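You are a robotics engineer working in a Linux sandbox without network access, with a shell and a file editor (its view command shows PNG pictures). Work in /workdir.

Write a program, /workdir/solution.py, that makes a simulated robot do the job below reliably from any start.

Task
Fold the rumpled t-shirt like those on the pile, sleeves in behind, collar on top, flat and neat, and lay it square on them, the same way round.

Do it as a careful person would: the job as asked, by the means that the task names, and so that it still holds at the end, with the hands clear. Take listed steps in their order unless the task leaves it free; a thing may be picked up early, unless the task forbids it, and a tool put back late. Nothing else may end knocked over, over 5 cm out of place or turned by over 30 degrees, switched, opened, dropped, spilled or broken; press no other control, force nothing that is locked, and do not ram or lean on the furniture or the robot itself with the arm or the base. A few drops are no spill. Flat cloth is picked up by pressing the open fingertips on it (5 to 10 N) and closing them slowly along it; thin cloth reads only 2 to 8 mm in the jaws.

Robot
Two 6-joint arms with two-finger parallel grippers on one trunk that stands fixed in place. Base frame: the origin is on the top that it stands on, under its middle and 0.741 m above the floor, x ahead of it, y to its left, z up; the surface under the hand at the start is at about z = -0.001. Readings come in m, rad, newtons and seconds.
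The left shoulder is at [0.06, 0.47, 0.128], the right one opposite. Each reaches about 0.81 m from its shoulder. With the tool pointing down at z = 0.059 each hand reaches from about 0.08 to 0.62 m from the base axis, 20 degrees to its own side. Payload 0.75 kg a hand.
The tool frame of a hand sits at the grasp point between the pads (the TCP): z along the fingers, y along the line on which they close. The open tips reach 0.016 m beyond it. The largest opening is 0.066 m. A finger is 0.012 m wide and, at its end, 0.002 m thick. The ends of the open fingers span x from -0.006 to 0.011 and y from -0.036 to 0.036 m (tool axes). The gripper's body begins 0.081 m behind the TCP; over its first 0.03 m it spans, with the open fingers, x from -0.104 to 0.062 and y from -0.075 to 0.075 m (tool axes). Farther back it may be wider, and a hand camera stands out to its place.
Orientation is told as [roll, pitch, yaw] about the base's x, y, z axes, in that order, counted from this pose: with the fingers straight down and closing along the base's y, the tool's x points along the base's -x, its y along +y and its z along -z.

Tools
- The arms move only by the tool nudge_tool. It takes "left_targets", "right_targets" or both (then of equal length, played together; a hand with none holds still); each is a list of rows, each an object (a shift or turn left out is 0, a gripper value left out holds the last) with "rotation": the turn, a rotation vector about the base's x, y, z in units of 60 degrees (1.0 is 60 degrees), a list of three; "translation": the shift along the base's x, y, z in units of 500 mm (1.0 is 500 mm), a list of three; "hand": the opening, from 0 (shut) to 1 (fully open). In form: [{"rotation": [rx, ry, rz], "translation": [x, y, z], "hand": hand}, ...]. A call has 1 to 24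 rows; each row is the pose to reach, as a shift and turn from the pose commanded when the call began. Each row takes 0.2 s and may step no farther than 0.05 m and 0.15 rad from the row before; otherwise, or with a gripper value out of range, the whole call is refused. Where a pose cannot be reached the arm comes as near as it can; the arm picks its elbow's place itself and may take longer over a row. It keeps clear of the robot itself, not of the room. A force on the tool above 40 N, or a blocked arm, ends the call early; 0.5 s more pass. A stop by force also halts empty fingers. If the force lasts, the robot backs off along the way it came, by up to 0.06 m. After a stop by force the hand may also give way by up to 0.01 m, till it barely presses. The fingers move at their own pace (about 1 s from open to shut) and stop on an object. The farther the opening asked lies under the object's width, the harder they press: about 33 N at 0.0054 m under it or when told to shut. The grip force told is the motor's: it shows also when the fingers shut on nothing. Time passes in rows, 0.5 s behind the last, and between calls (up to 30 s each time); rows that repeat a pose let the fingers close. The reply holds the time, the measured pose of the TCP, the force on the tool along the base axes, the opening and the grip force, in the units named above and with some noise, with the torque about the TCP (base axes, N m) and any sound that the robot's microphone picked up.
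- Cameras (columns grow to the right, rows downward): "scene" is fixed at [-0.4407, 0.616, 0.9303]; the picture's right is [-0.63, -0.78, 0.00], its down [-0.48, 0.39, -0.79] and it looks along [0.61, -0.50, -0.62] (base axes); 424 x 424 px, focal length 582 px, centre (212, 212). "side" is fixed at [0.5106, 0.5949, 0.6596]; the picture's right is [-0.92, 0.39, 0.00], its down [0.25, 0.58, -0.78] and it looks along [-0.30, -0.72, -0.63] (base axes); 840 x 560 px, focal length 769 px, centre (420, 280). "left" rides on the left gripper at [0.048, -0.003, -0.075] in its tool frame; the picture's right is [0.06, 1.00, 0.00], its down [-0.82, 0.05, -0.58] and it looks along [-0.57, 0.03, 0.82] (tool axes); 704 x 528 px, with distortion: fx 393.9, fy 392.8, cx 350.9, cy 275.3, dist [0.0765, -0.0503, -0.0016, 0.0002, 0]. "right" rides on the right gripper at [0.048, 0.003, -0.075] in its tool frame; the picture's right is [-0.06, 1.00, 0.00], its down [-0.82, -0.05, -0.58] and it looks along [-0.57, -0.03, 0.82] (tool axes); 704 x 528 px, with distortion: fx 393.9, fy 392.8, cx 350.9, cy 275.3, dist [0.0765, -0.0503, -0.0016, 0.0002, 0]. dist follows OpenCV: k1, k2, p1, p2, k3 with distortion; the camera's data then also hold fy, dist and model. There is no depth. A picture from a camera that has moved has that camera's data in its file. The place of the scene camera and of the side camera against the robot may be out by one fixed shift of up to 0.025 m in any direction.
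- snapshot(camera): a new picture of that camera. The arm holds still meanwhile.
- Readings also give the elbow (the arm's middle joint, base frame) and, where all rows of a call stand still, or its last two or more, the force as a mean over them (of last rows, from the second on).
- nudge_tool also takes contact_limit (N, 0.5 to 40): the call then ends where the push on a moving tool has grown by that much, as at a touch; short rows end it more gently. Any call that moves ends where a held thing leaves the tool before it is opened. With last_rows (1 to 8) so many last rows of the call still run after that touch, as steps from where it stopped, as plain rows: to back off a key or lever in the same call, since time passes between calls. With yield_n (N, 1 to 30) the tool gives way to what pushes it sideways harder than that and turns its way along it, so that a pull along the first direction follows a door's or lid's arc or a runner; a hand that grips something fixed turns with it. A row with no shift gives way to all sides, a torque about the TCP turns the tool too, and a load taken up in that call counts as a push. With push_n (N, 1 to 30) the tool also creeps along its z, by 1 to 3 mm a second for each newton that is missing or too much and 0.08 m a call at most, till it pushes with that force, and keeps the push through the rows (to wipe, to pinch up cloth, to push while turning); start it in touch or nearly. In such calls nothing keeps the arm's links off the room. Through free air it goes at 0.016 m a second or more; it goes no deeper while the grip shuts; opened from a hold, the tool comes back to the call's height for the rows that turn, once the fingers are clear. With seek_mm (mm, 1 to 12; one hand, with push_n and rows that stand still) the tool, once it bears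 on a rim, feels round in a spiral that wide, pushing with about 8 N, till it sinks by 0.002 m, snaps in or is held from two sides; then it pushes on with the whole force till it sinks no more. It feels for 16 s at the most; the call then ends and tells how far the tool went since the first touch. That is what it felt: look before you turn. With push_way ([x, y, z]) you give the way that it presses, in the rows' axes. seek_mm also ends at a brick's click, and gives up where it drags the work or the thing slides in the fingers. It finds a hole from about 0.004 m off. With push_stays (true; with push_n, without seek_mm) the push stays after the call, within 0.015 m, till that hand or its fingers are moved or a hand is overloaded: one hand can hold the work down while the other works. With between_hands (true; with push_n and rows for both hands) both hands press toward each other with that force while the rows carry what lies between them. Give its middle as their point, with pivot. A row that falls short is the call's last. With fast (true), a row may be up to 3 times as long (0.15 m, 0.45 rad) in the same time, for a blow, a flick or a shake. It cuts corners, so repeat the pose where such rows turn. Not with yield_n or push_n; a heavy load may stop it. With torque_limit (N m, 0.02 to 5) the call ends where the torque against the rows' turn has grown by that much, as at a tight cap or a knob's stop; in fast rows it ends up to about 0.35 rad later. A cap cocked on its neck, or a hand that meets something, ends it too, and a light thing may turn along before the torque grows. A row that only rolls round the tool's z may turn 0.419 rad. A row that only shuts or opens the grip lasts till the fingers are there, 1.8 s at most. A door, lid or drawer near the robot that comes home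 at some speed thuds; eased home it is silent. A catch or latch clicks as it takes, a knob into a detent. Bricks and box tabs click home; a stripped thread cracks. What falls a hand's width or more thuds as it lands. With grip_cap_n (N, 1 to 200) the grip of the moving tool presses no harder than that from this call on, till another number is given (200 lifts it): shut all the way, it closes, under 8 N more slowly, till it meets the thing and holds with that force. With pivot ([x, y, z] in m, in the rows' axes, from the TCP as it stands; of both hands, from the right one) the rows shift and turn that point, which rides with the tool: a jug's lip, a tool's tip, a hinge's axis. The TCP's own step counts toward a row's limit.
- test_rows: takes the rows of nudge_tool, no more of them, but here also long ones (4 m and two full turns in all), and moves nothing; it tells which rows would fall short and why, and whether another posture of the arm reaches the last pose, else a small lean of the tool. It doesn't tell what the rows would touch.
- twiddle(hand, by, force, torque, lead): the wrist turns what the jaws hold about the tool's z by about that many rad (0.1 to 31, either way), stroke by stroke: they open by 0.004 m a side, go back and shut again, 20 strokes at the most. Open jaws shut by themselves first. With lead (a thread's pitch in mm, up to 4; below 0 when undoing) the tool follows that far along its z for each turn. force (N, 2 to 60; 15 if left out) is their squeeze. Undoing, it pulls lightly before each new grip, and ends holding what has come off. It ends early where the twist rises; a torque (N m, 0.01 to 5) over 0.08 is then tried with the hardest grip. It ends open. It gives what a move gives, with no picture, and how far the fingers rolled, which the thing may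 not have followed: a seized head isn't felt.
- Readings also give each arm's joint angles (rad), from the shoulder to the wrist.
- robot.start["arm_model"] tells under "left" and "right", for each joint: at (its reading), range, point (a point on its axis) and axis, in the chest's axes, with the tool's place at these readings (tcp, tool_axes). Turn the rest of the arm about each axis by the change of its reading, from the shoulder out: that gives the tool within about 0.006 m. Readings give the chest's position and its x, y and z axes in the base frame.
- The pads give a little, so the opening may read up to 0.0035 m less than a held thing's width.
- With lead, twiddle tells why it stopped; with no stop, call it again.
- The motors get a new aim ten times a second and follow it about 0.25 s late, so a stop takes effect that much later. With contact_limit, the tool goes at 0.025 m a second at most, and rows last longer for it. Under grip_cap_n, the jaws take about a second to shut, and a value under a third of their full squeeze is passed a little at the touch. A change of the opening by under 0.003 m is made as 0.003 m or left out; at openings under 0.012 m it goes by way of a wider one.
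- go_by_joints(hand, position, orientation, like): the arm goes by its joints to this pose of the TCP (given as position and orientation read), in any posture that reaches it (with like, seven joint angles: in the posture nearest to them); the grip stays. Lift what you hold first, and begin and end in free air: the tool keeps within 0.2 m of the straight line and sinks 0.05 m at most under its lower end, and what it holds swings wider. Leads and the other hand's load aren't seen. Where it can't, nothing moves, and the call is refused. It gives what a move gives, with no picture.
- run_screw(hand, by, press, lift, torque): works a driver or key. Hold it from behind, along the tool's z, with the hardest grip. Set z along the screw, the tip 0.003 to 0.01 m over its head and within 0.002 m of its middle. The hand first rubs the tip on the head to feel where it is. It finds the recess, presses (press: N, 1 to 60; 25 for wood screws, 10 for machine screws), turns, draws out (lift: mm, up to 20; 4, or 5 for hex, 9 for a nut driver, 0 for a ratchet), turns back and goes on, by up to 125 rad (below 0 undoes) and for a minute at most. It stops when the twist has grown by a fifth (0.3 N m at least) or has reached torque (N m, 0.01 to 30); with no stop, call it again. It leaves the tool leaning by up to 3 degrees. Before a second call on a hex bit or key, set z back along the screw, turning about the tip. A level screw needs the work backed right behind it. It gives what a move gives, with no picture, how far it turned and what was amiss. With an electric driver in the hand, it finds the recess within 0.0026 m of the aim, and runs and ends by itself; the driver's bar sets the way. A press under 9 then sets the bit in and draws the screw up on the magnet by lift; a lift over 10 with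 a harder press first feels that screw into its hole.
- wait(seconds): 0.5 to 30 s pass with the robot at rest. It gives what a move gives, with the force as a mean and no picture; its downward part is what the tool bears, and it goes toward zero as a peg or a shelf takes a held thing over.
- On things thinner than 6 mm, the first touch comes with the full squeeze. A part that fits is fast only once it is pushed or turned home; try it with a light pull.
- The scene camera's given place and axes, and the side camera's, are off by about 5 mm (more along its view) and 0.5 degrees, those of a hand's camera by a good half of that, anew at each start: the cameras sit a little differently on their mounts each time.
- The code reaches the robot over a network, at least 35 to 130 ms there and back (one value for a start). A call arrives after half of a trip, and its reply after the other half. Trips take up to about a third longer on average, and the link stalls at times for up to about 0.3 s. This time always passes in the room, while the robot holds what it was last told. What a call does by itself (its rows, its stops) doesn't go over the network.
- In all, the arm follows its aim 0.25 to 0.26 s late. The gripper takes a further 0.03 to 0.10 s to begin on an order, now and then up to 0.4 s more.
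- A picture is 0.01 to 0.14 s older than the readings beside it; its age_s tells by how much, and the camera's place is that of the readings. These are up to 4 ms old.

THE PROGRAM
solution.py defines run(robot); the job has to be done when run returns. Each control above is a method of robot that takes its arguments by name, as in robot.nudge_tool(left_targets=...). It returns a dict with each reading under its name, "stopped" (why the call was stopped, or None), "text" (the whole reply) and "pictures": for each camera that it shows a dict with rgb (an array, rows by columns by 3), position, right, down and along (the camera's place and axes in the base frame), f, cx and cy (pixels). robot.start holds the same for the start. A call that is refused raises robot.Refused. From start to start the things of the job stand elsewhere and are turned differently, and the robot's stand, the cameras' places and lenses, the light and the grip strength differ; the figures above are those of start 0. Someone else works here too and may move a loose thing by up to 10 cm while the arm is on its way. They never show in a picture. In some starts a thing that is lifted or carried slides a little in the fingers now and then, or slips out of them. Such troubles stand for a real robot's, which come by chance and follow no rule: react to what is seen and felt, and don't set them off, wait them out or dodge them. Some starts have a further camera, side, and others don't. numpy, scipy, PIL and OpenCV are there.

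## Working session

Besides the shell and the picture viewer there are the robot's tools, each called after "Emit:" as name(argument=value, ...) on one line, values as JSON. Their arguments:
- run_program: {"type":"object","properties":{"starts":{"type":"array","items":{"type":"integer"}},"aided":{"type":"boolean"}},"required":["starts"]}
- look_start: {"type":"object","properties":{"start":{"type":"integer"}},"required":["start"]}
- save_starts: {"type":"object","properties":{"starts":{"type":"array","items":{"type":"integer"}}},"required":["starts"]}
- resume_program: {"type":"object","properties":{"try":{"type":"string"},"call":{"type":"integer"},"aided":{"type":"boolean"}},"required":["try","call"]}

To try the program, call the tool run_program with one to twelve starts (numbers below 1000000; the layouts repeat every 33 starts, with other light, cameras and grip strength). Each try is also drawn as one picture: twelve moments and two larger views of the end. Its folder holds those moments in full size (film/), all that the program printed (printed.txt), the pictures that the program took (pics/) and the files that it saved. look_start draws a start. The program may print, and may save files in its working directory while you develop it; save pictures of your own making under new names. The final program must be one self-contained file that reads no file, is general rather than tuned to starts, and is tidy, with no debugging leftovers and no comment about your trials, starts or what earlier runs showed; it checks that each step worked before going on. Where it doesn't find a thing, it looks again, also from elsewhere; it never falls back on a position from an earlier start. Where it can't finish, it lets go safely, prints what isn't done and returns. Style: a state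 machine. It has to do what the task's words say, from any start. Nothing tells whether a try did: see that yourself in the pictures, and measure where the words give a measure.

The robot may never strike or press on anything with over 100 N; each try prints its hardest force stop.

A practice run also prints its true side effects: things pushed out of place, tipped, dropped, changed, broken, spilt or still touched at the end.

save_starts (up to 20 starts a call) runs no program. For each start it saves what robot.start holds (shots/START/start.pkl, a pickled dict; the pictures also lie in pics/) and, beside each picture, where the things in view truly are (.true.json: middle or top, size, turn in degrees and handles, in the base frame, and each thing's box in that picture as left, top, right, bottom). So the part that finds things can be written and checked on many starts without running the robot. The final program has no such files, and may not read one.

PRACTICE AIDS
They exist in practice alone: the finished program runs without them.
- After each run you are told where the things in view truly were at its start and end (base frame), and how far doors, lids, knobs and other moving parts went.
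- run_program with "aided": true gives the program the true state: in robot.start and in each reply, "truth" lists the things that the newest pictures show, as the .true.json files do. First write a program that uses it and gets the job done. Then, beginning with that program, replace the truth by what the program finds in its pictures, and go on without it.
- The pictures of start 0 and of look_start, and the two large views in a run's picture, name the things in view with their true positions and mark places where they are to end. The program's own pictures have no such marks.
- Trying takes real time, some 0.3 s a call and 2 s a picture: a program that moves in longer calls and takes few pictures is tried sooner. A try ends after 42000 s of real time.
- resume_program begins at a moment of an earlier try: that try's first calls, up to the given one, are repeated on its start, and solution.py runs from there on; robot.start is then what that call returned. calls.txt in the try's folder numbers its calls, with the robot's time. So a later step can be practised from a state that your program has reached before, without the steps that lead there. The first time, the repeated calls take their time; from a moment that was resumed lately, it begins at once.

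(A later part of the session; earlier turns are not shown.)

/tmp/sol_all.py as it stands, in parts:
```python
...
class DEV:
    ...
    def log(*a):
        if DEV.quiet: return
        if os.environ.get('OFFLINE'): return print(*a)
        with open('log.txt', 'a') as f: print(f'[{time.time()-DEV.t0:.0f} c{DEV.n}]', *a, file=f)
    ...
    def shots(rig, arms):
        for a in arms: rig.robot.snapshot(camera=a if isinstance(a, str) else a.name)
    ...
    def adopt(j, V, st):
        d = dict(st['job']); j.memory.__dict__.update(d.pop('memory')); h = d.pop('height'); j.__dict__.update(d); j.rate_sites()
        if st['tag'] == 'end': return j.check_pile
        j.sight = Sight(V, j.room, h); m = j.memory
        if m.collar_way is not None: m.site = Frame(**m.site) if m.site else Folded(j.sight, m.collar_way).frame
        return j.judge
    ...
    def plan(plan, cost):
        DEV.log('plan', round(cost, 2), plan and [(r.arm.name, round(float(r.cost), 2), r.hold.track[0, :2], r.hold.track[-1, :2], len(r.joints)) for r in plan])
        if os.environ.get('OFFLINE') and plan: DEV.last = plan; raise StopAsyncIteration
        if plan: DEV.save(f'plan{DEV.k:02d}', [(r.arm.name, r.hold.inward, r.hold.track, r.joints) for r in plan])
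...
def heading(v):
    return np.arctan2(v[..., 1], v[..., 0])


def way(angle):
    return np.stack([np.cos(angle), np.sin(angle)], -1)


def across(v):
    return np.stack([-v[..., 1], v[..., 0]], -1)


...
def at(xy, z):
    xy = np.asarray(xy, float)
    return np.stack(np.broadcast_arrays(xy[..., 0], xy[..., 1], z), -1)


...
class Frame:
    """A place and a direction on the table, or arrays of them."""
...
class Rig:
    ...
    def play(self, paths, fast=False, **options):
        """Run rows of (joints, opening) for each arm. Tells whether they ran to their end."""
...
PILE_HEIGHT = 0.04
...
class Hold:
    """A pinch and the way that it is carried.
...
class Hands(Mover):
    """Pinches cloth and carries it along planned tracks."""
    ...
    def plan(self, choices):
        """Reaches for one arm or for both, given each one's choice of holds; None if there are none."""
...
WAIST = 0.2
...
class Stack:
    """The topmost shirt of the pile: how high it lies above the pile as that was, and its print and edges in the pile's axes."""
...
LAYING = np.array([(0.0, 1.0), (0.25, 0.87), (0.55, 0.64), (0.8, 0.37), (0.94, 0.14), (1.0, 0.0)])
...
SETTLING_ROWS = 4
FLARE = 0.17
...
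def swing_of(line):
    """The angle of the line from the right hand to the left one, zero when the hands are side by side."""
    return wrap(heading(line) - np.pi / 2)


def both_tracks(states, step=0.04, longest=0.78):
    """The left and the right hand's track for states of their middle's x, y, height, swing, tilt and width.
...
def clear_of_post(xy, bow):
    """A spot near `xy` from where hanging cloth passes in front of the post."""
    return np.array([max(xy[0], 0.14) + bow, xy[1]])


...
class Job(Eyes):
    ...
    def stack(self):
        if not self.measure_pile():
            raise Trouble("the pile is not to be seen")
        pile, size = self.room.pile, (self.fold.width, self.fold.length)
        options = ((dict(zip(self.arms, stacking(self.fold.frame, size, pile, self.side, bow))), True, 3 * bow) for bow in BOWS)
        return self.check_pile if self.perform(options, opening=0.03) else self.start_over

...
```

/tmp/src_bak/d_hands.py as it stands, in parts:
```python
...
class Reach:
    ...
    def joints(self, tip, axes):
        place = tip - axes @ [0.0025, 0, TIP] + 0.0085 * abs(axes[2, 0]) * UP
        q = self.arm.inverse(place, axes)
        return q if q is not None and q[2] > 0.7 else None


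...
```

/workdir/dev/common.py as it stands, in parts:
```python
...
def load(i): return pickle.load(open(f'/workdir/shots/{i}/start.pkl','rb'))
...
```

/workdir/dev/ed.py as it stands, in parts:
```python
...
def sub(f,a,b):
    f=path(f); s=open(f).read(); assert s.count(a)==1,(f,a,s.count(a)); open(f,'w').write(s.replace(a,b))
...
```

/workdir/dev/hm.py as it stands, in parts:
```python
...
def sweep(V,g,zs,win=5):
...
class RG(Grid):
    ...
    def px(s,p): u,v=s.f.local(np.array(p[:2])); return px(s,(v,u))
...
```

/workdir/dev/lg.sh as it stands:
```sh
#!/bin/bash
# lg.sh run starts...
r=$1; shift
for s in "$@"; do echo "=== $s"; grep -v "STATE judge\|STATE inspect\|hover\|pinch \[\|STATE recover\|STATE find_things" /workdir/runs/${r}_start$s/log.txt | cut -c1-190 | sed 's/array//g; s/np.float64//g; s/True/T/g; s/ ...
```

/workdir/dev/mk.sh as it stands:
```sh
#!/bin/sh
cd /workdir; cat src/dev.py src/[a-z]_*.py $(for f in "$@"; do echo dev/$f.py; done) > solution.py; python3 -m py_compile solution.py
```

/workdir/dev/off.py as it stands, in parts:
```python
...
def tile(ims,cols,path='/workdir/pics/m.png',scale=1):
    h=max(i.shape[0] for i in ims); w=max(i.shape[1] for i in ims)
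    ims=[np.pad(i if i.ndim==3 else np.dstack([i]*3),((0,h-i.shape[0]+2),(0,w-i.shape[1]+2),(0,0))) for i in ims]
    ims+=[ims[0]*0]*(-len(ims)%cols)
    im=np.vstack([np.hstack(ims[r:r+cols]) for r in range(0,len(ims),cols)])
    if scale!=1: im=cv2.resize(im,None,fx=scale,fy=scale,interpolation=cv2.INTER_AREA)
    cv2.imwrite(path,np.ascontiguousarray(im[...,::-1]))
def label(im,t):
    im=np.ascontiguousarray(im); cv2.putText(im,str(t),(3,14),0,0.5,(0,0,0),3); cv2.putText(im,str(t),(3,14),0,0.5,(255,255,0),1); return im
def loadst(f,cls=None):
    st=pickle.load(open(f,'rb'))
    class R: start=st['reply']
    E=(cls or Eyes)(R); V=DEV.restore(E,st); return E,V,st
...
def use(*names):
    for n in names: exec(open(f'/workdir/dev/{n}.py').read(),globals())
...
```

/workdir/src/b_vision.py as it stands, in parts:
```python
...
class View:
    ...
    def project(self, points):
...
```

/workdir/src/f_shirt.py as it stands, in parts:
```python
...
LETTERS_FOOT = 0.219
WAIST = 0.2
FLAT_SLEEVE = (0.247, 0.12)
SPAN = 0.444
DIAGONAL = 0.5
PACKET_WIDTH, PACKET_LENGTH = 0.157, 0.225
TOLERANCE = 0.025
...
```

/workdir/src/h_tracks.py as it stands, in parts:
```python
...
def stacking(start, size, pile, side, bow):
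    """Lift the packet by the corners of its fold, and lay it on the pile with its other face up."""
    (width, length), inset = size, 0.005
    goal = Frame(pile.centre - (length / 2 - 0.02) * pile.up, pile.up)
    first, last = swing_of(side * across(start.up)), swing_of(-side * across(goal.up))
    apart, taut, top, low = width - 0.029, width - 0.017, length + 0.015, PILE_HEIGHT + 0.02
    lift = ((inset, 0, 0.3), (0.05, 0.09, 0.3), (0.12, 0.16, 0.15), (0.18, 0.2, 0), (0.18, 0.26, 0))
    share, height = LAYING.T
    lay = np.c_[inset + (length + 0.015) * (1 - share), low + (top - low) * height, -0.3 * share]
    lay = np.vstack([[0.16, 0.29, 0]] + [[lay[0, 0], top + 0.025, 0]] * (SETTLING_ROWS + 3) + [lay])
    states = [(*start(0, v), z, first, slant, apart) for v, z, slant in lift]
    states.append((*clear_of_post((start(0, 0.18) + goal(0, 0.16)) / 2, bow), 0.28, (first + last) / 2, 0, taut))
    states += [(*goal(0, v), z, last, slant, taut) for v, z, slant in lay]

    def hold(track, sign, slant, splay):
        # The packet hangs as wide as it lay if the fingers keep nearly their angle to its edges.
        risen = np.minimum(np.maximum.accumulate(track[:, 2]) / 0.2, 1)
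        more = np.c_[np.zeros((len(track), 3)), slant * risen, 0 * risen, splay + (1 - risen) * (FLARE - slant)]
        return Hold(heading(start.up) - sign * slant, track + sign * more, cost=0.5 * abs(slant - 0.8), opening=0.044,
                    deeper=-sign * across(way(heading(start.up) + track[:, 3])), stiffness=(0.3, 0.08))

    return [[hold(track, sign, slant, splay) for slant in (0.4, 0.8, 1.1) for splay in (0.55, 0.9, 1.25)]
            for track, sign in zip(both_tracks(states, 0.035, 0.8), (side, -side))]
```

View /workdir/pics/m.png

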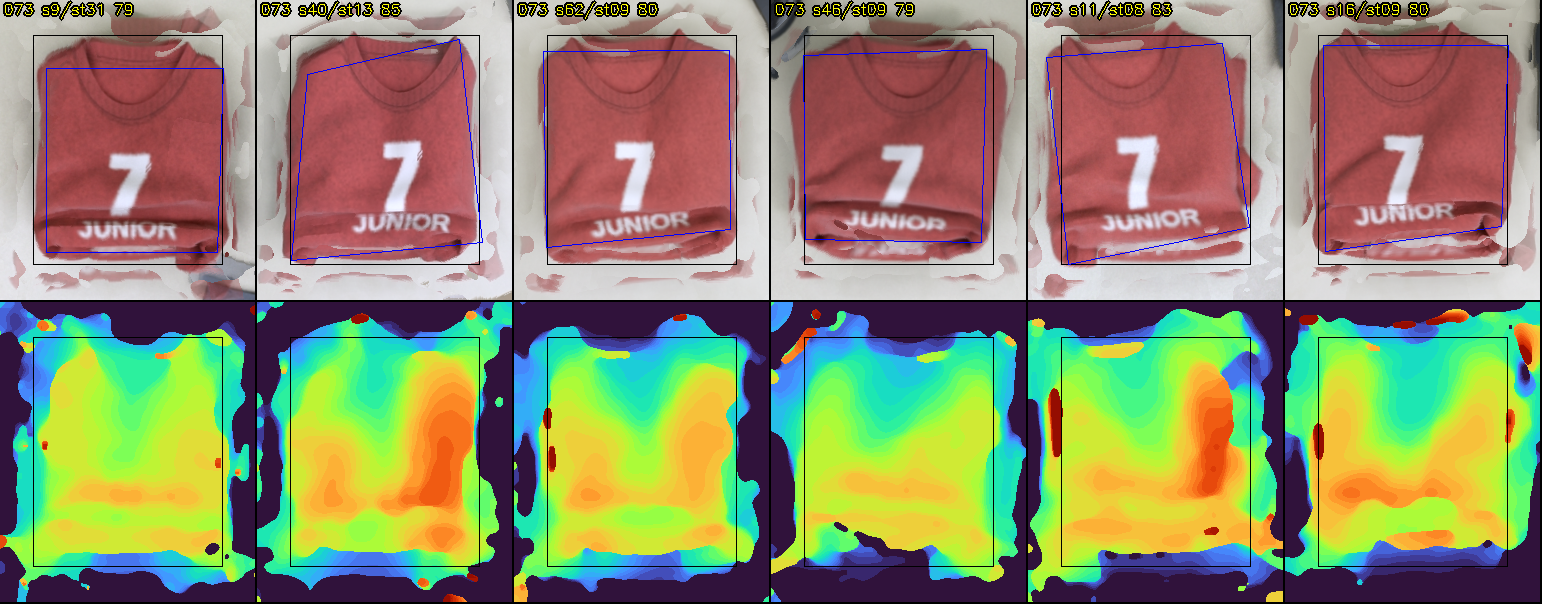

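```bash
cd /workdir/dev && cat > ob.py <<'E'
from off import *
# ob.py cols marks : most oblique hand-camera view of the pile, cropped
ims=[]
for f in sys.argv[2:]:
    E,V,st=loadst(f); P=E.room.pile
    for v in (V[0],V[2]):
        c=v.project(at(P.centre,P.top+0.02)[None]); c=np.array(c[0] if isinstance(c,tuple) else c).ravel()[:2]; s=1.15
        ims.append(label(cv2.warpAffine(v.picture['rgb'],np.array([[s,0,190-s*c[0]],[0,s,190-s*c[1]]]),(380,380),flags=cv2.INTER_CUBIC),f.split('runs/')[1]))
tile(ims,int(sys.argv[1]))
E
grep -n "def " ../src/b_vision.py | head -20; R=../runs/073_start; python ob.py 4 ${R}9/st31.pkl ${R}46/st09.pkl ${R}11/st08.pkl ${R}16/st09.pkl
```

```text
12:    def __init__(self, low, high, step):
16:    def points(self):
19:    def place(self, cell):
22:    def cell(self, place):
25:    def sample(self, image, place):
29:    def polygon(self, corners):
35:def disc(radius):
40:def grow(mask, radius):
48:    def __init__(self, picture, arm, joints):
58:    def pose(self, errors=None):
63:    def project(self, points):
76:    def from_above(self, grid, height):
81:    def table_colour(self):
89:def redness(rgb):
95:def find_features(view):
110:def match_views(views):
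127:def calibrate(arms, views, touches):
136:    def errors(x, arm):
139:    def meet(x):
149:    def misfit(x, scale):IndexError: index 1 is out of bounds for axis 0 with size 1
```

```bash
cd /workdir/dev && sed -n 45,94p ../src/b_vision.py; sed -n 175,303p ../src/b_vision.py
```

```text
class View:
    """A picture of a hand camera, placed by the arm's calibration."""

    def __init__(self, picture, arm, joints):
        self.picture, self.arm, self.joints = picture, arm, joints
        self.rgb = np.ascontiguousarray(picture["rgb"], np.uint8)
        place, axes = arm.forward(joints)
        self.local_place = axes.T @ (np.asarray(picture["position"]) - place)
        self.local_axes = axes.T @ np.stack([picture[k] for k in ("right", "down", "along")], 1)
        self.free = np.full(self.rgb.shape[:2], 255, np.uint8)
        size = self.rgb.shape[1::-1]
        cv2.fillPoly(self.free, [(outline * size).astype(np.int32) for outline in FINGER_OUTLINES], 0)

    def pose(self, errors=None):
        errors = np.r_[self.arm.offsets, self.arm.mount] if errors is None else errors
        place, axes = self.arm.forward(self.joints + errors[:6])
        return place + axes @ (self.local_place + errors[9:]), axes @ rot(errors[6:9]) @ self.local_axes

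    def project(self, points):
        place, axes = self.pose()
        local = ((points - place) @ axes).astype(np.float32)
        depth = np.maximum(local[..., 2], 1e-3)
        x, y = local[..., 0] / depth, local[..., 1] / depth
        c = self.picture
        k1, k2, p1, p2, k3 = (float(k) for k in c.get("dist", np.zeros(5)))
        r = np.minimum(x * x + y * y, 1.6)
        bend = 1 + r * (k1 + r * (k2 + r * k3))
        u = c["cx"] + c["f"] * (x * bend + 2 * p1 * x * y + p2 * (r + 2 * x * x))
        v = c["cy"] + c.get("fy", c["f"]) * (y * bend + p1 * (r + 2 * y * y) + 2 * p2 * x * y)
        return np.where(r < 1.6, u, -9).astype(np.float32), v.astype(np.float32)

    def from_above(self, grid, height):
        """The picture cast on a level plane, and where it is free of the fingers."""
        u, v = self.project(np.dstack([grid.points(), np.full(grid.shape, height)]))
        return cv2.remap(self.rgb, u, v, cv2.INTER_LINEAR), cv2.remap(self.free, u, v, cv2.INTER_LINEAR) == 255

    def table_colour(self):
        rgb, free = self.from_above(Grid((-0.1, -0.6), (0.5, 0.6), 0.008), 0.0)
        pixels = rgb[free & (redness(rgb) < REDNESS)].astype(np.float32)
        if len(pixels) < 20:
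            return np.full(3, 160, np.float32)
        return np.median(pixels[pixels[:, 1] >= np.percentile(pixels[:, 1], 60)], 0)


def redness(rgb):
    rgb = cv2.GaussianBlur(rgb.astype(np.float32), (0, 0), 0.8)
    r, g, b = np.moveaxis(np.log(rgb + 3), -1, 0)
    return r - g - 0.5 * np.maximum(g - b, 0)


        self.grid = grid
        points = grid.points()
        colour = np.zeros(grid.shape + (3,), np.float32)
        weight = np.zeros(grid.shape, np.float32)
        red_votes, bare_votes = np.zeros(grid.shape, int), np.zeros(grid.shape, int)
        for view in views:
            rgb, free = view.from_above(grid, height)
            relative = rgb.astype(np.float32) / view.table_colour()
            red = redness(relative * 160) > REDNESS
            dark = ~red & (relative.max(2) < 0.42)
            free &= ~grow(grow(dark, -0.008 / grid.step), 0.014 / grid.step)
            eye = view.pose()[0]
            if pile is not None:
                raised = points + (eye[:2] - points) * (pile.top - height) / (eye[2] - height)
                free &= np.minimum(pile.outside(points), pile.outside(raised)) > 0.016
            red_votes += free & red
            bare_votes += free & ~grow(grow(red, 0.008 / grid.step), -0.008 / grid.step) & ~dark
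            distance = np.hypot(2.0 * norm(points - eye[:2]), eye[2])
            border = cv2.distanceTransform(free.astype(np.uint8), cv2.DIST_L2, 3) * grid.step
            share = (np.minimum(border / 0.04, 1) ** 2 * (0.4 / distance) ** 8).astype(np.float32)
            colour += relative * share[..., None]
            weight += share
        self.seen = weight > 0
        self.colour = colour / np.maximum(weight, 1e-30)[..., None]
        self.red = self.seen & (redness(self.colour * 160) > REDNESS)
        self.red_in_all = (red_votes > 0) & (bare_votes * 6 < red_votes)


def find_edges(mosaic):
    """The table's long edges as (normal, offset, whether a wall rises there)."""
    grid = mosaic.grid
    shade = np.log(cv2.GaussianBlur(mosaic.colour, (0, 0), 1.0) + 0.02)
    points = grid.points()
    plates = (points[..., 0] < PLATE_FRONT + 0.02) & (abs(points[..., 1]) > PLATE_INNER - 0.02)
    usable = grow(mosaic.seen & ~grow(mosaic.red, 0.02 / grid.step) & ~plates, -4)
    layers = (shade[..., 1], 3 * (shade[..., 0] - shade[..., 1]), 2 * (shade[..., 1] - shade[..., 2]))
    offsets, run = np.arange(0.02, 0.76, 0.003), np.arange(-0.55, 0.55, 0.01)

    def contrast(normal):
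        spots = offsets[:, None, None] * normal + run[:, None] * across(normal)
        valid = grid.sample(usable.astype(np.float32), spots) > 0.99
        steps = np.array([grid.sample(layer, spots + 0.006 * normal) - grid.sample(layer, spots - 0.006 * normal)
                          for layer in layers])
        return abs((np.clip(steps, -0.15, 0.15) * valid).sum(2)).sum(0) / (valid.sum(1) + 15)

    angles = np.radians(np.arange(-32, 32, 0.7))
    ahead = np.array([contrast(way(a)) * (offsets > 0.2) for a in angles])
    behind = np.array([contrast(-way(a)) * (offsets < 0.45) for a in angles])
    best = np.argmax(ahead.max(1) + behind.max(1))
    edges = []
    for normal, scores in ((way(angles[best]), ahead[best]), (-way(angles[best]), behind[best])):
        strong = np.flatnonzero((scores >= ndimage.maximum_filter1d(scores, 7)) & (scores > 0.7 * scores.max()))
        offset = offsets[strong[0]] if scores.max() > 0.06 else 0.25
        beyond = usable & (points @ normal > offset + 0.03) & (abs(points[..., 1]) < 0.5)
        floor = beyond.sum() > 200 and np.median(layers[1][beyond]) > 0.15
        edges.append((normal, offset, not floor))
    return edges


def blobs(mask):
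    labels, count = ndimage.label(mask)
    sizes = np.bincount(labels.ravel(), minlength=count + 1)[1:]
    return [labels == k + 1 for k in np.argsort(-sizes)[:4]]


def outline_of(mask, grid):
    """The outer border of a mask, counter-clockwise."""
    contours, _ = cv2.findContours(mask.astype(np.uint8), cv2.RETR_EXTERNAL, cv2.CHAIN_APPROX_NONE)
    line = grid.place(max(contours, key=cv2.contourArea)[:, 0, ::-1])
    return line if cv2.contourArea(line.astype(np.float32), True) > 0 else line[::-1]


class Packet:
    """A folded shirt seen from above: a rectangle whose `up` points to the collar."""

    def __init__(self, mask, printed, grid, top):
        self.top = top
        line = outline_of(mask, grid)
        _, sides, angle = cv2.minAreaRect(line.astype(np.float32))
        up = way(np.radians(angle + 90 * (sides[1] > sides[0])))
        for _ in range(2):
            u, v = line @ across(up), line @ up
            middle = abs(v - (v.max() + v.min()) / 2) < 0.36 * np.ptp(v)
            flanks = [middle & (s * (u - u.mean()) > 0) for s in (-1, 1)]
            up = unit(up + np.mean([np.polyfit(v[k], u[k], 1)[0] for k in flanks]) * across(up))
        self.print_area = printed.sum() * grid.step ** 2
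        print_place = grid.points()[printed if printed.any() else mask].mean(0)
        if (print_place - grid.points()[mask].mean(0)) @ up > 0:
            up = -up
        u, v = line @ across(up), line @ up
        low, high = np.percentile(np.c_[u, v], [2, 98], axis=0)
        self.up, self.size = up, high - low + grid.step
        self.centre = (low + high) / 2 @ np.array([across(up), up])
        self.fill = mask.sum() * grid.step ** 2 / self.size.prod()
        self.print_middle = self.local(print_place)

    def local(self, xy):
        return (xy - self.centre) @ np.array([across(self.up), self.up]).T

    def outside(self, xy):
        """Distance from the rectangle, below zero within it."""
        excess = abs(self.local(xy)) - self.size / 2
        return norm(np.maximum(excess, 0)) + np.minimum(excess.max(-1), 0)


def find_pile(views, top, before=None):
    """The most rectangular patch of cloth at this height, near the pile as seen `before`; or None."""
    grid = Grid((-0.25, -0.56), (0.64, 0.56), 0.002)
    red = Mosaic(views, grid, top - 0.008).red
    solid = np.any([ndimage.binary_fill_holes(grow(grow(blob, 10), -10)) for blob in blobs(red)] + [red], 0)
    found = []
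    for core in blobs(grow(solid, -0.045 / grid.step)):
        mask = blobs(grow(grow(solid & grow(core, 0.066 / grid.step), -3), 3))[0]
        found.append(Packet(mask, grow(mask, -4) & ~red, grid, top))
    DEV.log('pile', [(p.centre, p.size, round(p.fill, 2), round(p.print_area * 1e4)) for p in found])  #DEV
    found = [packet for packet in found if packet.fill > 0.8 and packet.size.min() > 0.12
             and (before is None or norm(packet.centre - before.centre) < 0.13 and norm(packet.size - before.size) < 0.03)]
    return max(found, key=lambda packet: packet.fill, default=None)


def pile_is_gone(views, pile):
    """Whether the views show bare table where a good part of the pile was."""
    grid = Grid(pile.centre - 0.16, pile.centre + 0.16, 0.004)
    mosaic, points = Mosaic(views, grid, pile.top - 0.008), grid.points()
    below_shoulders = (pile.outside(points) < -0.008) & (pile.local(points)[..., 1] < 0.06)
    bare = grow(mosaic.seen & ~grow(grow(mosaic.red, 5), -5), -1) & below_shoulders
    return bare.sum() * grid.step ** 2 > 0.0025
```

```bash
cd /workdir/dev && sed -i 's/c=np.array(c\[0\] if isinstance(c,tuple) else c).ravel()\[:2\]/c=np.array(c).ravel()/' ob.py && R=../runs/073_start; python ob.py 4 ${R}9/st31.pkl ${R}46/st09.pkl ${R}11/st08.pkl ${R}16/st09.pkl && echo ok; ls ../runs/073_start*/pics/000_side.png
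```

```text
ok
../runs/073_start11/pics/000_side.png
../runs/073_start14/pics/000_side.png
../runs/073_start16/pics/000_side.png
../runs/073_start22/pics/000_side.png
../runs/073_start24/pics/000_side.png
../runs/073_start27/pics/000_side.png
../runs/073_start35/pics/000_side.png
../runs/073_start40/pics/000_side.png
../runs/073_start43/pics/000_side.png
../runs/073_start46/pics/000_side.png
../runs/073_start62/pics/000_side.png
../runs/073_start9/pics/000_side.png
```

View /workdir/pics/m.png

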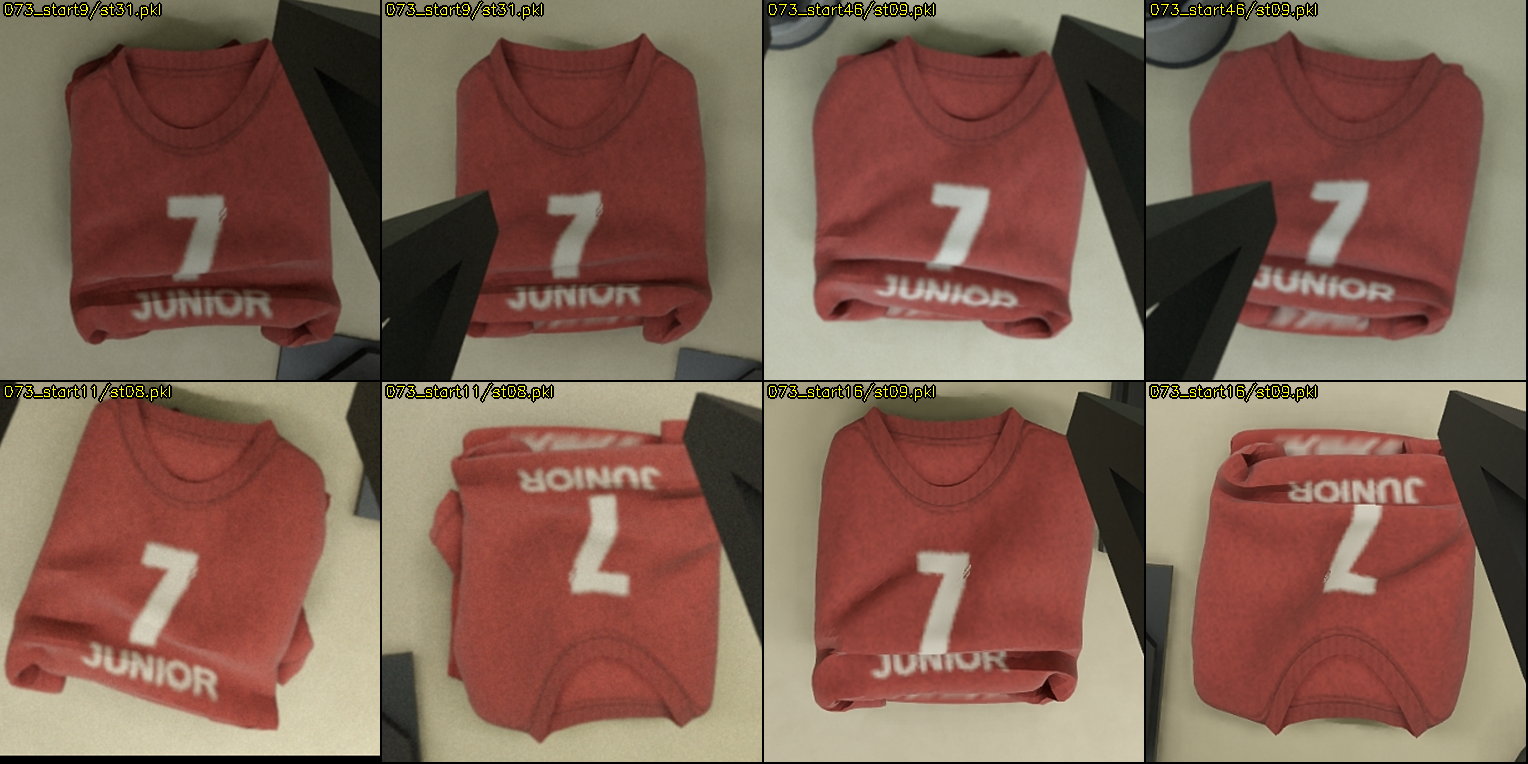

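```bash
cd /workdir/dev
cat > p6.py <<'E'

def _pop():
    if os.environ.get('OFFLINE'): return eval(os.environ.get('VAR', '{}'))
    L = open('/workdir/dev/queue.txt').read().strip().split('\n'); open('/workdir/dev/queue.txt', 'w').write('\n'.join(L[1:] or L)); DEV.log('VAR', L[0]); return eval(L[0])
VAR = _pop(); G = VAR.get
MOVES_FOR_A_NEW_TRY = 100
def _carry(self, plan):
    n = len(plan[0].joints); cuts = [2] + [n - k for k in VAR.get('film', [14])] + [n]
    for a, b in zip(cuts, cuts[1:]):
        ok = self.play({r.arm: [(q, 0.0) for q in r.joints[a:b]] for r in plan})
        DEV.shots(self, G('cams', ['side']))
    return ok
Hands.carry = _carry

def stacking(start, size, pile, side, bow):
    (width, length), inset = size, G('iv', 0.005)
    goal = Frame(pile.centre - (length / 2 - G('shift', 0.02)) * pile.up, pile.up)
    first, last = swing_of(side * across(start.up)), swing_of(-side * across(goal.up))
    apart = width - 2 * G('iu', 0.0145)
    taut, top, low = apart + G('stretch', 0.012), length + G('top', 0.015), PILE_HEIGHT + G('low', 0.02)
    lift = ((inset, 0, 0.3), (0.05, 0.09, 0.3), (0.12, 0.16, 0.15), (0.18, 0.2, 0), (0.18, 0.26, 0))
    share, height = np.array(G('path', LAYING)).T
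    lay = np.c_[inset + (length + G('more', 0.015)) * (1 - share), low + (top - low) * height, -G('slant', 0.3) * share]
    if G('pull'):
        lay[:, 0] += G('pull'); lay = np.vstack([lay, lay[-1] - [G('pull'), G('sink', 0), 0]])
    lay = np.vstack([[0.16, 0.29, 0]] + [[lay[0, 0], top + 0.025, 0]] * (SETTLING_ROWS + 3) + [lay])
    states = [(*start(0, v), z, first, slant, apart) for v, z, slant in lift]
    states.append((*clear_of_post((start(0, 0.18) + goal(0, 0.16)) / 2, bow), 0.28, (first + last) / 2, 0, taut))
    states += [(*goal(0, v), z, last, slant, taut) for v, z, slant in lay]

    def hold(track, sign, slant, splay):
        risen = np.minimum(np.maximum.accumulate(track[:, 2]) / 0.2, 1)
        more = np.c_[np.zeros((len(track), 3)), slant * risen, 0 * risen, splay + (1 - risen) * (G('flare', FLARE) - slant)]
        return Hold(heading(start.up) - sign * slant, track + sign * more, cost=0.5 * abs(slant - 0.8), opening=G('opening', 0.044),
                    deeper=-sign * across(way(heading(start.up) + track[:, 3])), stiffness=(0.3, 0.08))

    return [[hold(track, sign, slant, splay) for slant in G('slants', (0.4, 0.8, 1.1)) for splay in G('splays', (0.55, 0.9, 1.25))]
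            for track, sign in zip(both_tracks(states, 0.035, 0.8), (side, -side))]
E
cat > queue.txt <<'E'
dict(pull=0.025, shift=0.0, more=0.01, film=[15,9,6,3,1])
dict(pull=0.025, shift=0.0, more=0.01, low=0.035, flare=0.0)
dict(pull=0.025, shift=0.0, more=0.01, low=0.03, slant=0.8, iu=0.025)
E
./mk.sh p6 && VAR="dict(pull=0.025, shift=0.0, more=0.01, low=0.03, slant=0.8, iu=0.025)" python - <<'E'
from off import *
use('p6')
J,V,st=loadst('../runs/073_start46/st08.pkl',Job); s=DEV.adopt(J,V,st); J.measure_pile=lambda:True
try:
    while s: s=s()
except StopAsyncIteration: pass
E
```

```text
sides [0.158 0.216] [0.08  0.081 0.079 0.076 0.073] [0.08  0.08  0.082 0.081 0.081]
plan 1.96 [('right', 1.47, array([ 0.143, -0.221]), array([0.248, 0.129]), 47), ('left', 0.49, array([ 0.15 , -0.114]), array([0.228, 0.247]), 47)]
```

Emit:
resume_program(try="073_start46", call=208, aided=true)

```text
start 46: the program ran to its end; ended at 435 s after 43 calls; force stops 0; side effects: none; picture: runs/074_start46/film.png
truly, at the start (base frame, m): red t-shirt middle [0.165, -0.119, 0.021], its own corners (two of the hem, then the upper outer ends) [[0.22, -0.125, 0.002], [0.158, -0.122, 0.001], [0.168, -0.049, 0.0], [0.143, -0.24, 0.001]], the middle of its top edge [0.107, -0.125, 0.001], 22% lying open; folded red t-shirt middle [0.133, 0.17, 0.031], turned 99.0 degrees; folded red t-shirt middle [0.122, 0.16, 0.009], turned 97.0 degrees; cleaner bottle middle [0.487, 0.878, 0.046], turned 82.0 degrees
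truly, at the end (base frame, m): red t-shirt middle [0.159, 0.176, 0.055], its own corners (two of the hem, then the upper outer ends) [[0.069, 0.125, 0.043], [0.067, 0.218, 0.053], [0.152, 0.155, 0.055], [0.148, 0.161, 0.042]], the middle of its top edge [0.05, 0.171, 0.049], 28% lying open; folded red t-shirt middle [0.148, 0.178, 0.031], turned 99.0 degrees; folded red t-shirt middle [0.137, 0.166, 0.009], turned 96.0 degrees
The t-shirt lies folded on the pile.
```

Emit:
resume_program(try="073_start46", call=208, aided=true)

```text
start 46: the program ran to its end; ended at 426 s after 35 calls; force stops 0; side effects: none; picture: runs/075_start46/film.png
truly, at the start (base frame, m): red t-shirt middle [0.165, -0.119, 0.021], its own corners (two of the hem, then the upper outer ends) [[0.22, -0.125, 0.002], [0.158, -0.122, 0.001], [0.168, -0.049, 0.0], [0.143, -0.24, 0.001]], the middle of its top edge [0.107, -0.125, 0.001], 22% lying open; folded red t-shirt middle [0.133, 0.17, 0.031], turned 99.0 degrees; folded red t-shirt middle [0.122, 0.16, 0.009], turned 97.0 degrees; cleaner bottle middle [0.487, 0.878, 0.046], turned 82.0 degrees
truly, at the end (base frame, m): red t-shirt middle [0.165, 0.177, 0.054], its own corners (two of the hem, then the upper outer ends) [[0.068, 0.126, 0.042], [0.063, 0.226, 0.05], [0.133, 0.23, 0.042], [0.153, 0.146, 0.042]], the middle of its top edge [0.052, 0.176, 0.049], 28% lying open; folded red t-shirt middle [0.134, 0.175, 0.031], turned 98.0 degrees; folded red t-shirt middle [0.123, 0.163, 0.009], turned 96.0 degrees
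The t-shirt lies folded on the pile.
```

Emit:
resume_program(try="073_start46", call=208, aided=true)

```text
start 46: the program ran to its end; ended at 425 s after 35 calls; force stops 0; side effects: none; picture: runs/076_start46/film.png
truly, at the start (base frame, m): red t-shirt middle [0.165, -0.119, 0.021], its own corners (two of the hem, then the upper outer ends) [[0.22, -0.125, 0.002], [0.158, -0.122, 0.001], [0.168, -0.049, 0.0], [0.143, -0.24, 0.001]], the middle of its top edge [0.107, -0.125, 0.001], 22% lying open; folded red t-shirt middle [0.133, 0.17, 0.031], turned 99.0 degrees; folded red t-shirt middle [0.122, 0.16, 0.009], turned 97.0 degrees; cleaner bottle middle [0.487, 0.878, 0.046], turned 82.0 degrees
truly, at the end (base frame, m): red t-shirt middle [0.155, 0.163, 0.054], its own corners (two of the hem, then the upper outer ends) [[0.074, 0.119, 0.044], [0.063, 0.187, 0.048], [0.148, 0.177, 0.05], [0.142, 0.16, 0.042]], the middle of its top edge [0.043, 0.135, 0.048], 29% lying open; folded red t-shirt middle [0.134, 0.175, 0.031], turned 98.0 degrees; folded red t-shirt middle [0.123, 0.163, 0.009], turned 96.0 degrees
The t-shirt lies folded on the pile.
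```

```bash
cd /workdir/dev && cat > v3.py <<'E'
from hm import *
# v3.py runs... : hang picture, held at end, close-up, ortho
rows=[[],[],[],[]]
def crop(f,p,size,n=(255,260)):
    c=json.load(open(f[:-3]+'json')); d=p-c['position']; z=d@c['along']; u,v=c['cx']+c['f']*(d@c['right'])/z,c['cy']+c['f']*(d@c['down'])/z; s=255/(size*c['f']/z)
    im=cv2.warpAffine(cv2.imread(f)[...,::-1],np.array([[s,0,n[0]/2-s*u],[0,s,n[1]/2-s*v]]),n,flags=cv2.INTER_CUBIC); return np.clip(im*(215/np.percentile(im,95)),0,255).astype('u1')
if __name__=='__main__':
  for run in sys.argv[1:]:
    f=sorted(glob.glob(f'/workdir/runs/{run}*/st*.pkl'))[-1]; E,V,st=loadst(f); P=E.room.pile
    fs=[x for x in sorted(glob.glob(f'/workdir/runs/{run}*/pics/*_s[ic]*.png')) if '/000_' not in x]
    if fs: rows[0].append(crop(fs[0],at(P.centre+0.15*P.up,0.16),0.3)); rows[1].append(crop(fs[-1],at(P.centre,0.06),0.32))
    g=RG(P.centre,P.up,0.15,0.001); H,C=sweep(V,g,E.room.table+np.arange(0,0.1,0.002))
    im=np.clip(C*220,0,255).astype('u1').copy(); cv2.rectangle(im,px(g,(0.1145,0.0945)),px(g,(-0.1145,-0.0945)),(0,0,0))
    S=Stack(V,P); rows[3].append(label(im[20:280],run+' h%d %dx%d'%(st['truth']['top_z']*1e3-E.room.table*1e3 if st['truth'] else 0,*(S.edges.sum(0)*1e3))))
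    v=V[0]; c=np.array(v.project(at(P.centre,P.top+0.02)[None])).ravel(); s=0.82
    rows[2].append(np.clip(1.3*cv2.warpAffine(v.rgb,np.array([[s,0,127-s*c[0]],[0,s,130-s*c[1]]]),(255,260),flags=cv2.INTER_CUBIC),0,255).astype('u1'))
  tile(sum(rows,[]),len(rows[3]))
E
python v3.py 074 075 076 && cp ../pics/m.png ../pics/m1.png && python - <<'E'
from v3 import *
E,V,st=loadst('../runs/074_start46/st09.pkl'); P=E.room.pile
fs=[x for x in sorted(glob.glob(f'/workdir/runs/074*/pics/*_side.png')) if '/000_' not in x]
tile([cv2.resize(crop(f,at(P.centre+0.03*P.up,0.12),0.42),(345,345)) for f in fs],2)
a,b=cv2.imread('../pics/m1.png'),cv2.imread('../pics/m.png'); h=max(len(a),len(b))
cv2.imwrite('../pics/m.png',np.hstack([np.pad(i,((0,h-len(i)),(0,0),(0,0))) for i in (a,b)]))
E
```

```text
(no output)
```

View /workdir/pics/m.png

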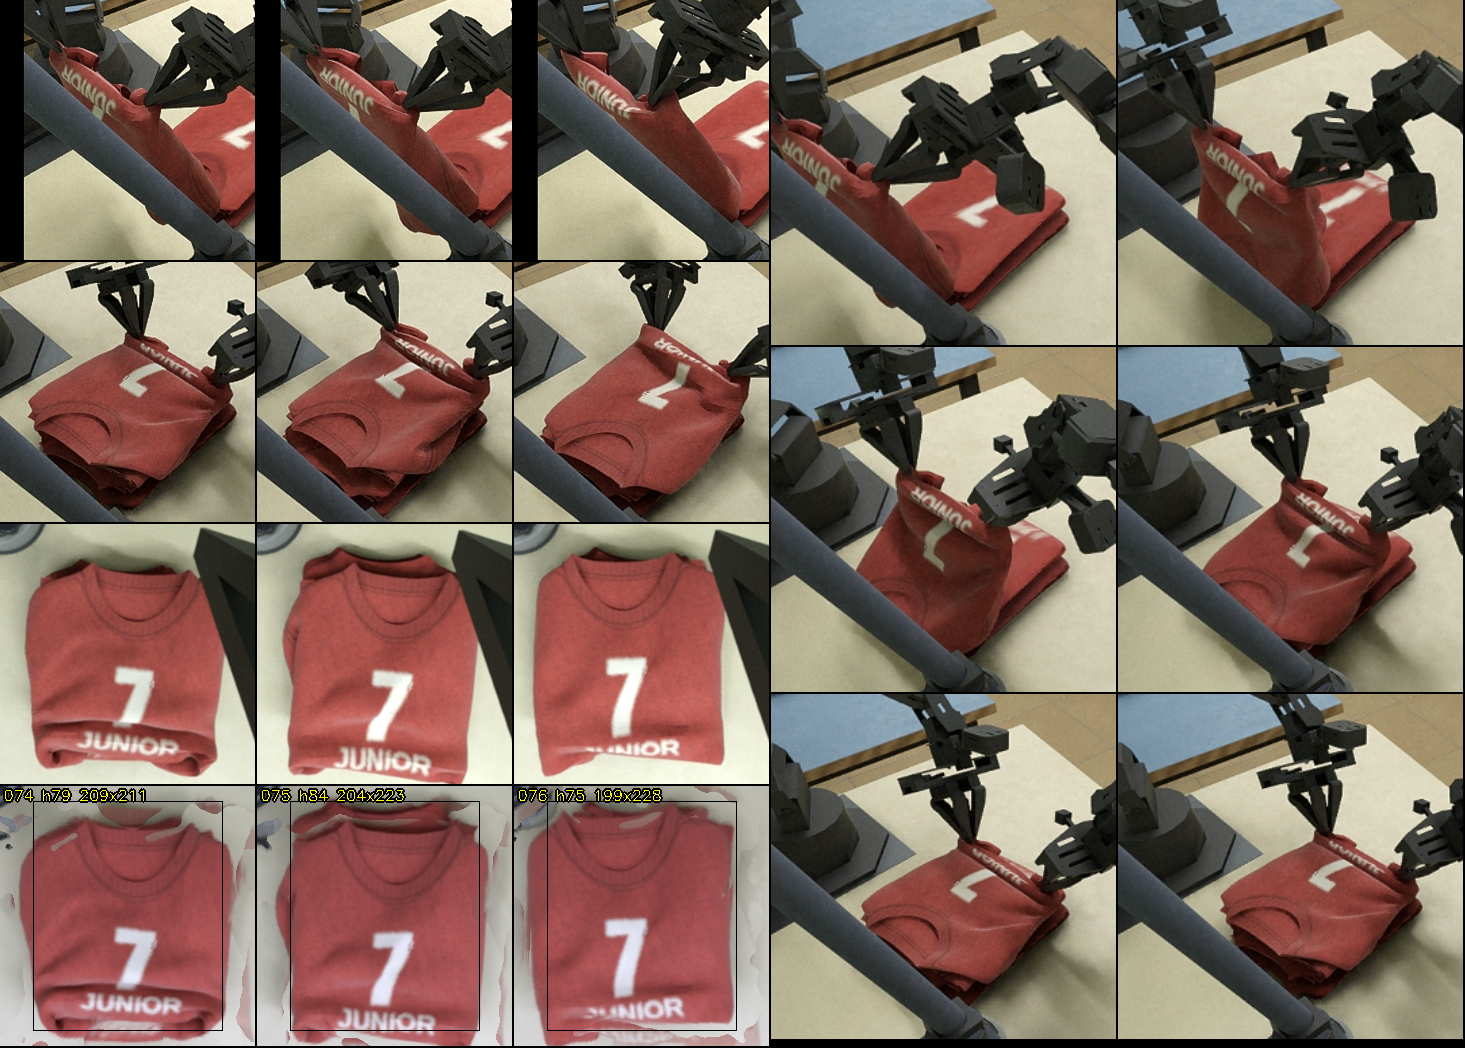

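```bash
cd /workdir/dev && cat > queue.txt <<'E'
dict(pull=0.0, shift=0.012, more=0.02, low=0.04, slant=0.3, iu=0.025)
dict(pull=0.0, shift=0.012, more=0.02, low=0.04, slant=0.3, iu=0.032, iv=0.002)
dict(pull=0.0, shift=0.012, more=0.02, low=0.04, slant=0.5, iu=0.025, flare=-0.1)
E
grep -h " sides " ../runs/073_start*/log.txt | awk '{print $4,$5}' | grep "^\[0.1" | tr '\n' ' '
```

```text
[0.164 0.223] [0.163 0.214] [0.166 0.219] [0.169 0.221] [0.158 0.22 [0.163 0.226] [0.173 0.221] [0.179 0.221] [0.169 0.226] [0.159 0.222] [0.177 0.219] [0.158 0.216] [0.163 0.223] [0.167 0.213] 
```

Emit:
resume_program(try="073_start46", call=208, aided=true)

```text
start 46: the program ran to its end; ended at 430 s after 35 calls; force stops 0; side effects: none; picture: runs/077_start46/film.png
truly, at the start (base frame, m): red t-shirt middle [0.165, -0.119, 0.021], its own corners (two of the hem, then the upper outer ends) [[0.22, -0.125, 0.002], [0.158, -0.122, 0.001], [0.168, -0.049, 0.0], [0.143, -0.24, 0.001]], the middle of its top edge [0.107, -0.125, 0.001], 22% lying open; folded red t-shirt middle [0.133, 0.17, 0.031], turned 99.0 degrees; folded red t-shirt middle [0.122, 0.16, 0.009], turned 97.0 degrees; cleaner bottle middle [0.487, 0.878, 0.046], turned 82.0 degrees
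truly, at the end (base frame, m): red t-shirt middle [0.144, 0.174, 0.054], its own corners (two of the hem, then the upper outer ends) [[0.051, 0.142, 0.043], [0.043, 0.203, 0.049], [0.161, 0.166, 0.046], [0.133, 0.106, 0.042]], the middle of its top edge [0.028, 0.161, 0.048], 29% lying open; folded red t-shirt middle [0.134, 0.175, 0.031], turned 98.0 degrees; folded red t-shirt middle [0.123, 0.163, 0.009], turned 96.0 degrees
The t-shirt lies folded on the pile.
```

Emit:
resume_program(try="073_start46", call=208, aided=true)

```text
start 46: the program ran to its end; ended at 425 s after 35 calls; force stops 0; side effects: none; picture: runs/078_start46/film.png
truly, at the start (base frame, m): red t-shirt middle [0.165, -0.119, 0.021], its own corners (two of the hem, then the upper outer ends) [[0.22, -0.125, 0.002], [0.158, -0.122, 0.001], [0.168, -0.049, 0.0], [0.143, -0.24, 0.001]], the middle of its top edge [0.107, -0.125, 0.001], 22% lying open; folded red t-shirt middle [0.133, 0.17, 0.031], turned 99.0 degrees; folded red t-shirt middle [0.122, 0.16, 0.009], turned 97.0 degrees; cleaner bottle middle [0.487, 0.878, 0.046], turned 82.0 degrees
truly, at the end (base frame, m): red t-shirt middle [0.149, 0.164, 0.057], its own corners (two of the hem, then the upper outer ends) [[0.072, 0.121, 0.046], [0.042, 0.179, 0.052], [0.156, 0.225, 0.043], [0.145, 0.144, 0.042]], the middle of its top edge [0.035, 0.131, 0.047], 28% lying open; folded red t-shirt middle [0.134, 0.175, 0.031], turned 98.0 degrees; folded red t-shirt middle [0.123, 0.163, 0.009], turned 96.0 degrees
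The t-shirt lies folded on the pile.
```

Emit:
resume_program(try="073_start46", call=208, aided=true)

```text
start 46: the program ran to its end; ended at 427 s after 35 calls; force stops 0; side effects: none; picture: runs/079_start46/film.png
truly, at the start (base frame, m): red t-shirt middle [0.165, -0.119, 0.021], its own corners (two of the hem, then the upper outer ends) [[0.22, -0.125, 0.002], [0.158, -0.122, 0.001], [0.168, -0.049, 0.0], [0.143, -0.24, 0.001]], the middle of its top edge [0.107, -0.125, 0.001], 22% lying open; folded red t-shirt middle [0.133, 0.17, 0.031], turned 99.0 degrees; folded red t-shirt middle [0.122, 0.16, 0.009], turned 97.0 degrees; cleaner bottle middle [0.487, 0.878, 0.046], turned 82.0 degrees
truly, at the end (base frame, m): red t-shirt middle [0.142, 0.167, 0.055], its own corners (two of the hem, then the upper outer ends) [[0.051, 0.136, 0.043], [0.038, 0.194, 0.054], [0.149, 0.136, 0.064], [0.148, 0.118, 0.042]], the middle of its top edge [0.027, 0.15, 0.048], 27% lying open; folded red t-shirt middle [0.134, 0.175, 0.031], turned 98.0 degrees; folded red t-shirt middle [0.123, 0.163, 0.009], turned 96.0 degrees
The t-shirt lies folded on the pile.
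```

```bash
cd /workdir/dev && python v3.py 077 078 079 && echo ok
```

```text
ok
```

View /workdir/pics/m.png

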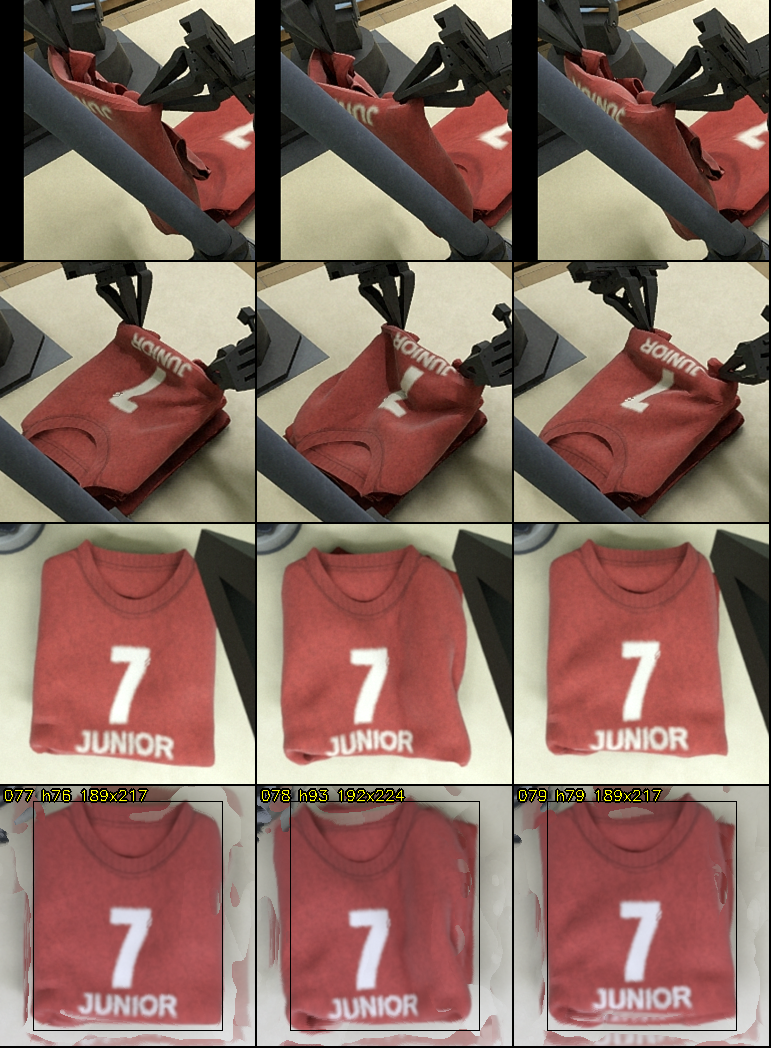

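```bash
cd /workdir/dev && cat ed.py && PYTHONPATH=. python - <<'E'
from ed import *
sub('h_tracks','(length / 2 - 0.02) * pile.up','(length / 2 - 0.011) * pile.up')
sub('h_tracks','width - 0.029, width - 0.017, length + 0.015, PILE_HEIGHT + 0.02','width - 0.047, width - 0.035, length + 0.015, PILE_HEIGHT + 0.04')
sub('h_tracks','inset + (length + 0.015) * (1 - share)','inset + (length + 0.02) * (1 - share)')
sub('f_shirt','WAIST = 0.2\n','WAIST = 0.194\n')
sub('f_shirt','FLAT_SLEEVE = (0.247, 0.12)','FLAT_SLEEVE = (0.247, 0.126)')
sub('f_shirt','0.157, 0.225','0.157, 0.23')
E
cat t9.py; ./lg.sh 073 9 | cut -c1-150 | head -28; python t9.py $(for i in 02 03 04 05 06 07 08 09 10 11 12 13 14 15 16 17 18 19 20 21 22 23 24 25; do echo ../runs/073_start9/st$i.pkl; done) >/dev/null && echo ok
```

```text
def path(f): return '/workdir/'+(f if '/' in f else 'src/'+f+'.py')
def sub(f,a,b):
    f=path(f); s=open(f).read(); assert s.count(a)==1,(f,a,s.count(a)); open(f,'w').write(s.replace(a,b))
def between(f,a,b,new):
    f=path(f); s=open(f).read(); i=s.index(a); j=s.index(b,i+1) if b else len(s); open(f,'w').write(s[:i]+new+s[j:])
from off import *
ims=[]
for f in sys.argv[1:]:
    E,V,st=loadst(f); S=Sight(V,E.room); M=Match(S)
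    ims.append(label(draw_sight(S,E,st['truth'],M=M,n=260)[0],'%s %d l%d c%d s%.1f %s'%(f.split('start')[1].replace('/st',':')[:-4],M.score*1e4,M.lead*1e4,M.seam_length*100,M.spill*100,'U'*int(M.face_up))))
tile(ims,6)
=== 9

M1 c62] match 63 10 .0 .004 F [FFFF] hang .9 pinch 0 [.0019] 
M2 c83] match 138 11 .01 .015 T [TTFF] spread .43 pinch 1 [.00260.003] 
M3 c109] match 208 139 .18 .026 T [TFTF] spread .47 pinch 1 [.00180.0026] 
M4 c136] match 173 46 .03 .0 F [TTFT] spread .36 pinch 1 [.00240.0019] 
M5 c162] match 161 59 .0 .009 F [FTFT] hang 1.12 pinch 0 [.0029] 
M6 c183] match 115 22 .0 .008 F [TTFF] hang_by_lowest 1.28 pinch 0 [.0026] 
M7 c204] match 125 45 .0 .0 T [FFFF] spread .44 pinch 1 [.00220.0026] 
M8 c230] match 141 53 .0 .004 T [FFFT] spread .45 pinch 1 [.00290.0027] 
M9 c256] match 117 22 .0 .003 F [FFTF] spread .53 pinch 0 [.00220.0027] 
M10 c281] match 106 17 .0 .004 F [TFTF] hang 1.18 pinch 0 [.0026] 
M11 c302] match 98 3 .0 .0 T [FFFF] hang_by_lowest 1.22 pinch 1 [.0022] 
M12 c325] match 116 9 .0 .001 T [FFFF] spread .5 pinch 1 [.00220.0022] 
M13 c352] match 210 149 .0 .001 T [TFTF] spread .51 pinch 0 [.00210.0024] 
M14 c376] match 154 38 .0 .009 F [TTTF] spread .41 pinch 0 [.00240.0029] 
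M15 c400] match 157 21 .08 .009 F [FTFT] hang 1.52 pinch 0 [.0022] 
M16 c421] match 123 30 .01 .0 T [TFFF] hang_by_lowest 1.09 pinch 0 [.0032] 
M17 c442] match 118 19 .09 .001 T [TFTF] spread .39 pinch 0 [.00260.0032] 
M18 c466] match 149 48 .0 .011 F [TTTF] spread .4 pinch 1 [.00220.0024] 
M19 c497] match 119 3 .0 .006 F [FTFT] spread .46 pinch 0 [.00220.0022] 
M20 c526] match 121 12 .0 .019 F [FTFT] hang 1.26 pinch 0 [.0026] 
M21 c547] match 88 5 .06 .008 F [FTFT] hang_by_lowest 1.2 pinch 1 [.0] TROUBLE a pinch caught no cloth 
M22 c567] match 88 3 .05 .005 F [FTFT] hang_by_lowest 1.57 pinch 0 [.003] 
M23 c590] match 76 15 .04 .005 F [FTFF] spread .42 pinch 1 [.00270.0021] 
M24 c616] match 145 48 .0 .014 F [TTFT] spread .38 pinch 1 [.00190.0026] 
M25 c643] match 236 111 .26 .0 F [TTTT] halve .72 pinch 2 [.00340.003] 
M26 c669] half [.323 .222 .219] [.217 .116] [-0.189  .105] tug .02 pinch 0 [.0034] 
ok
```

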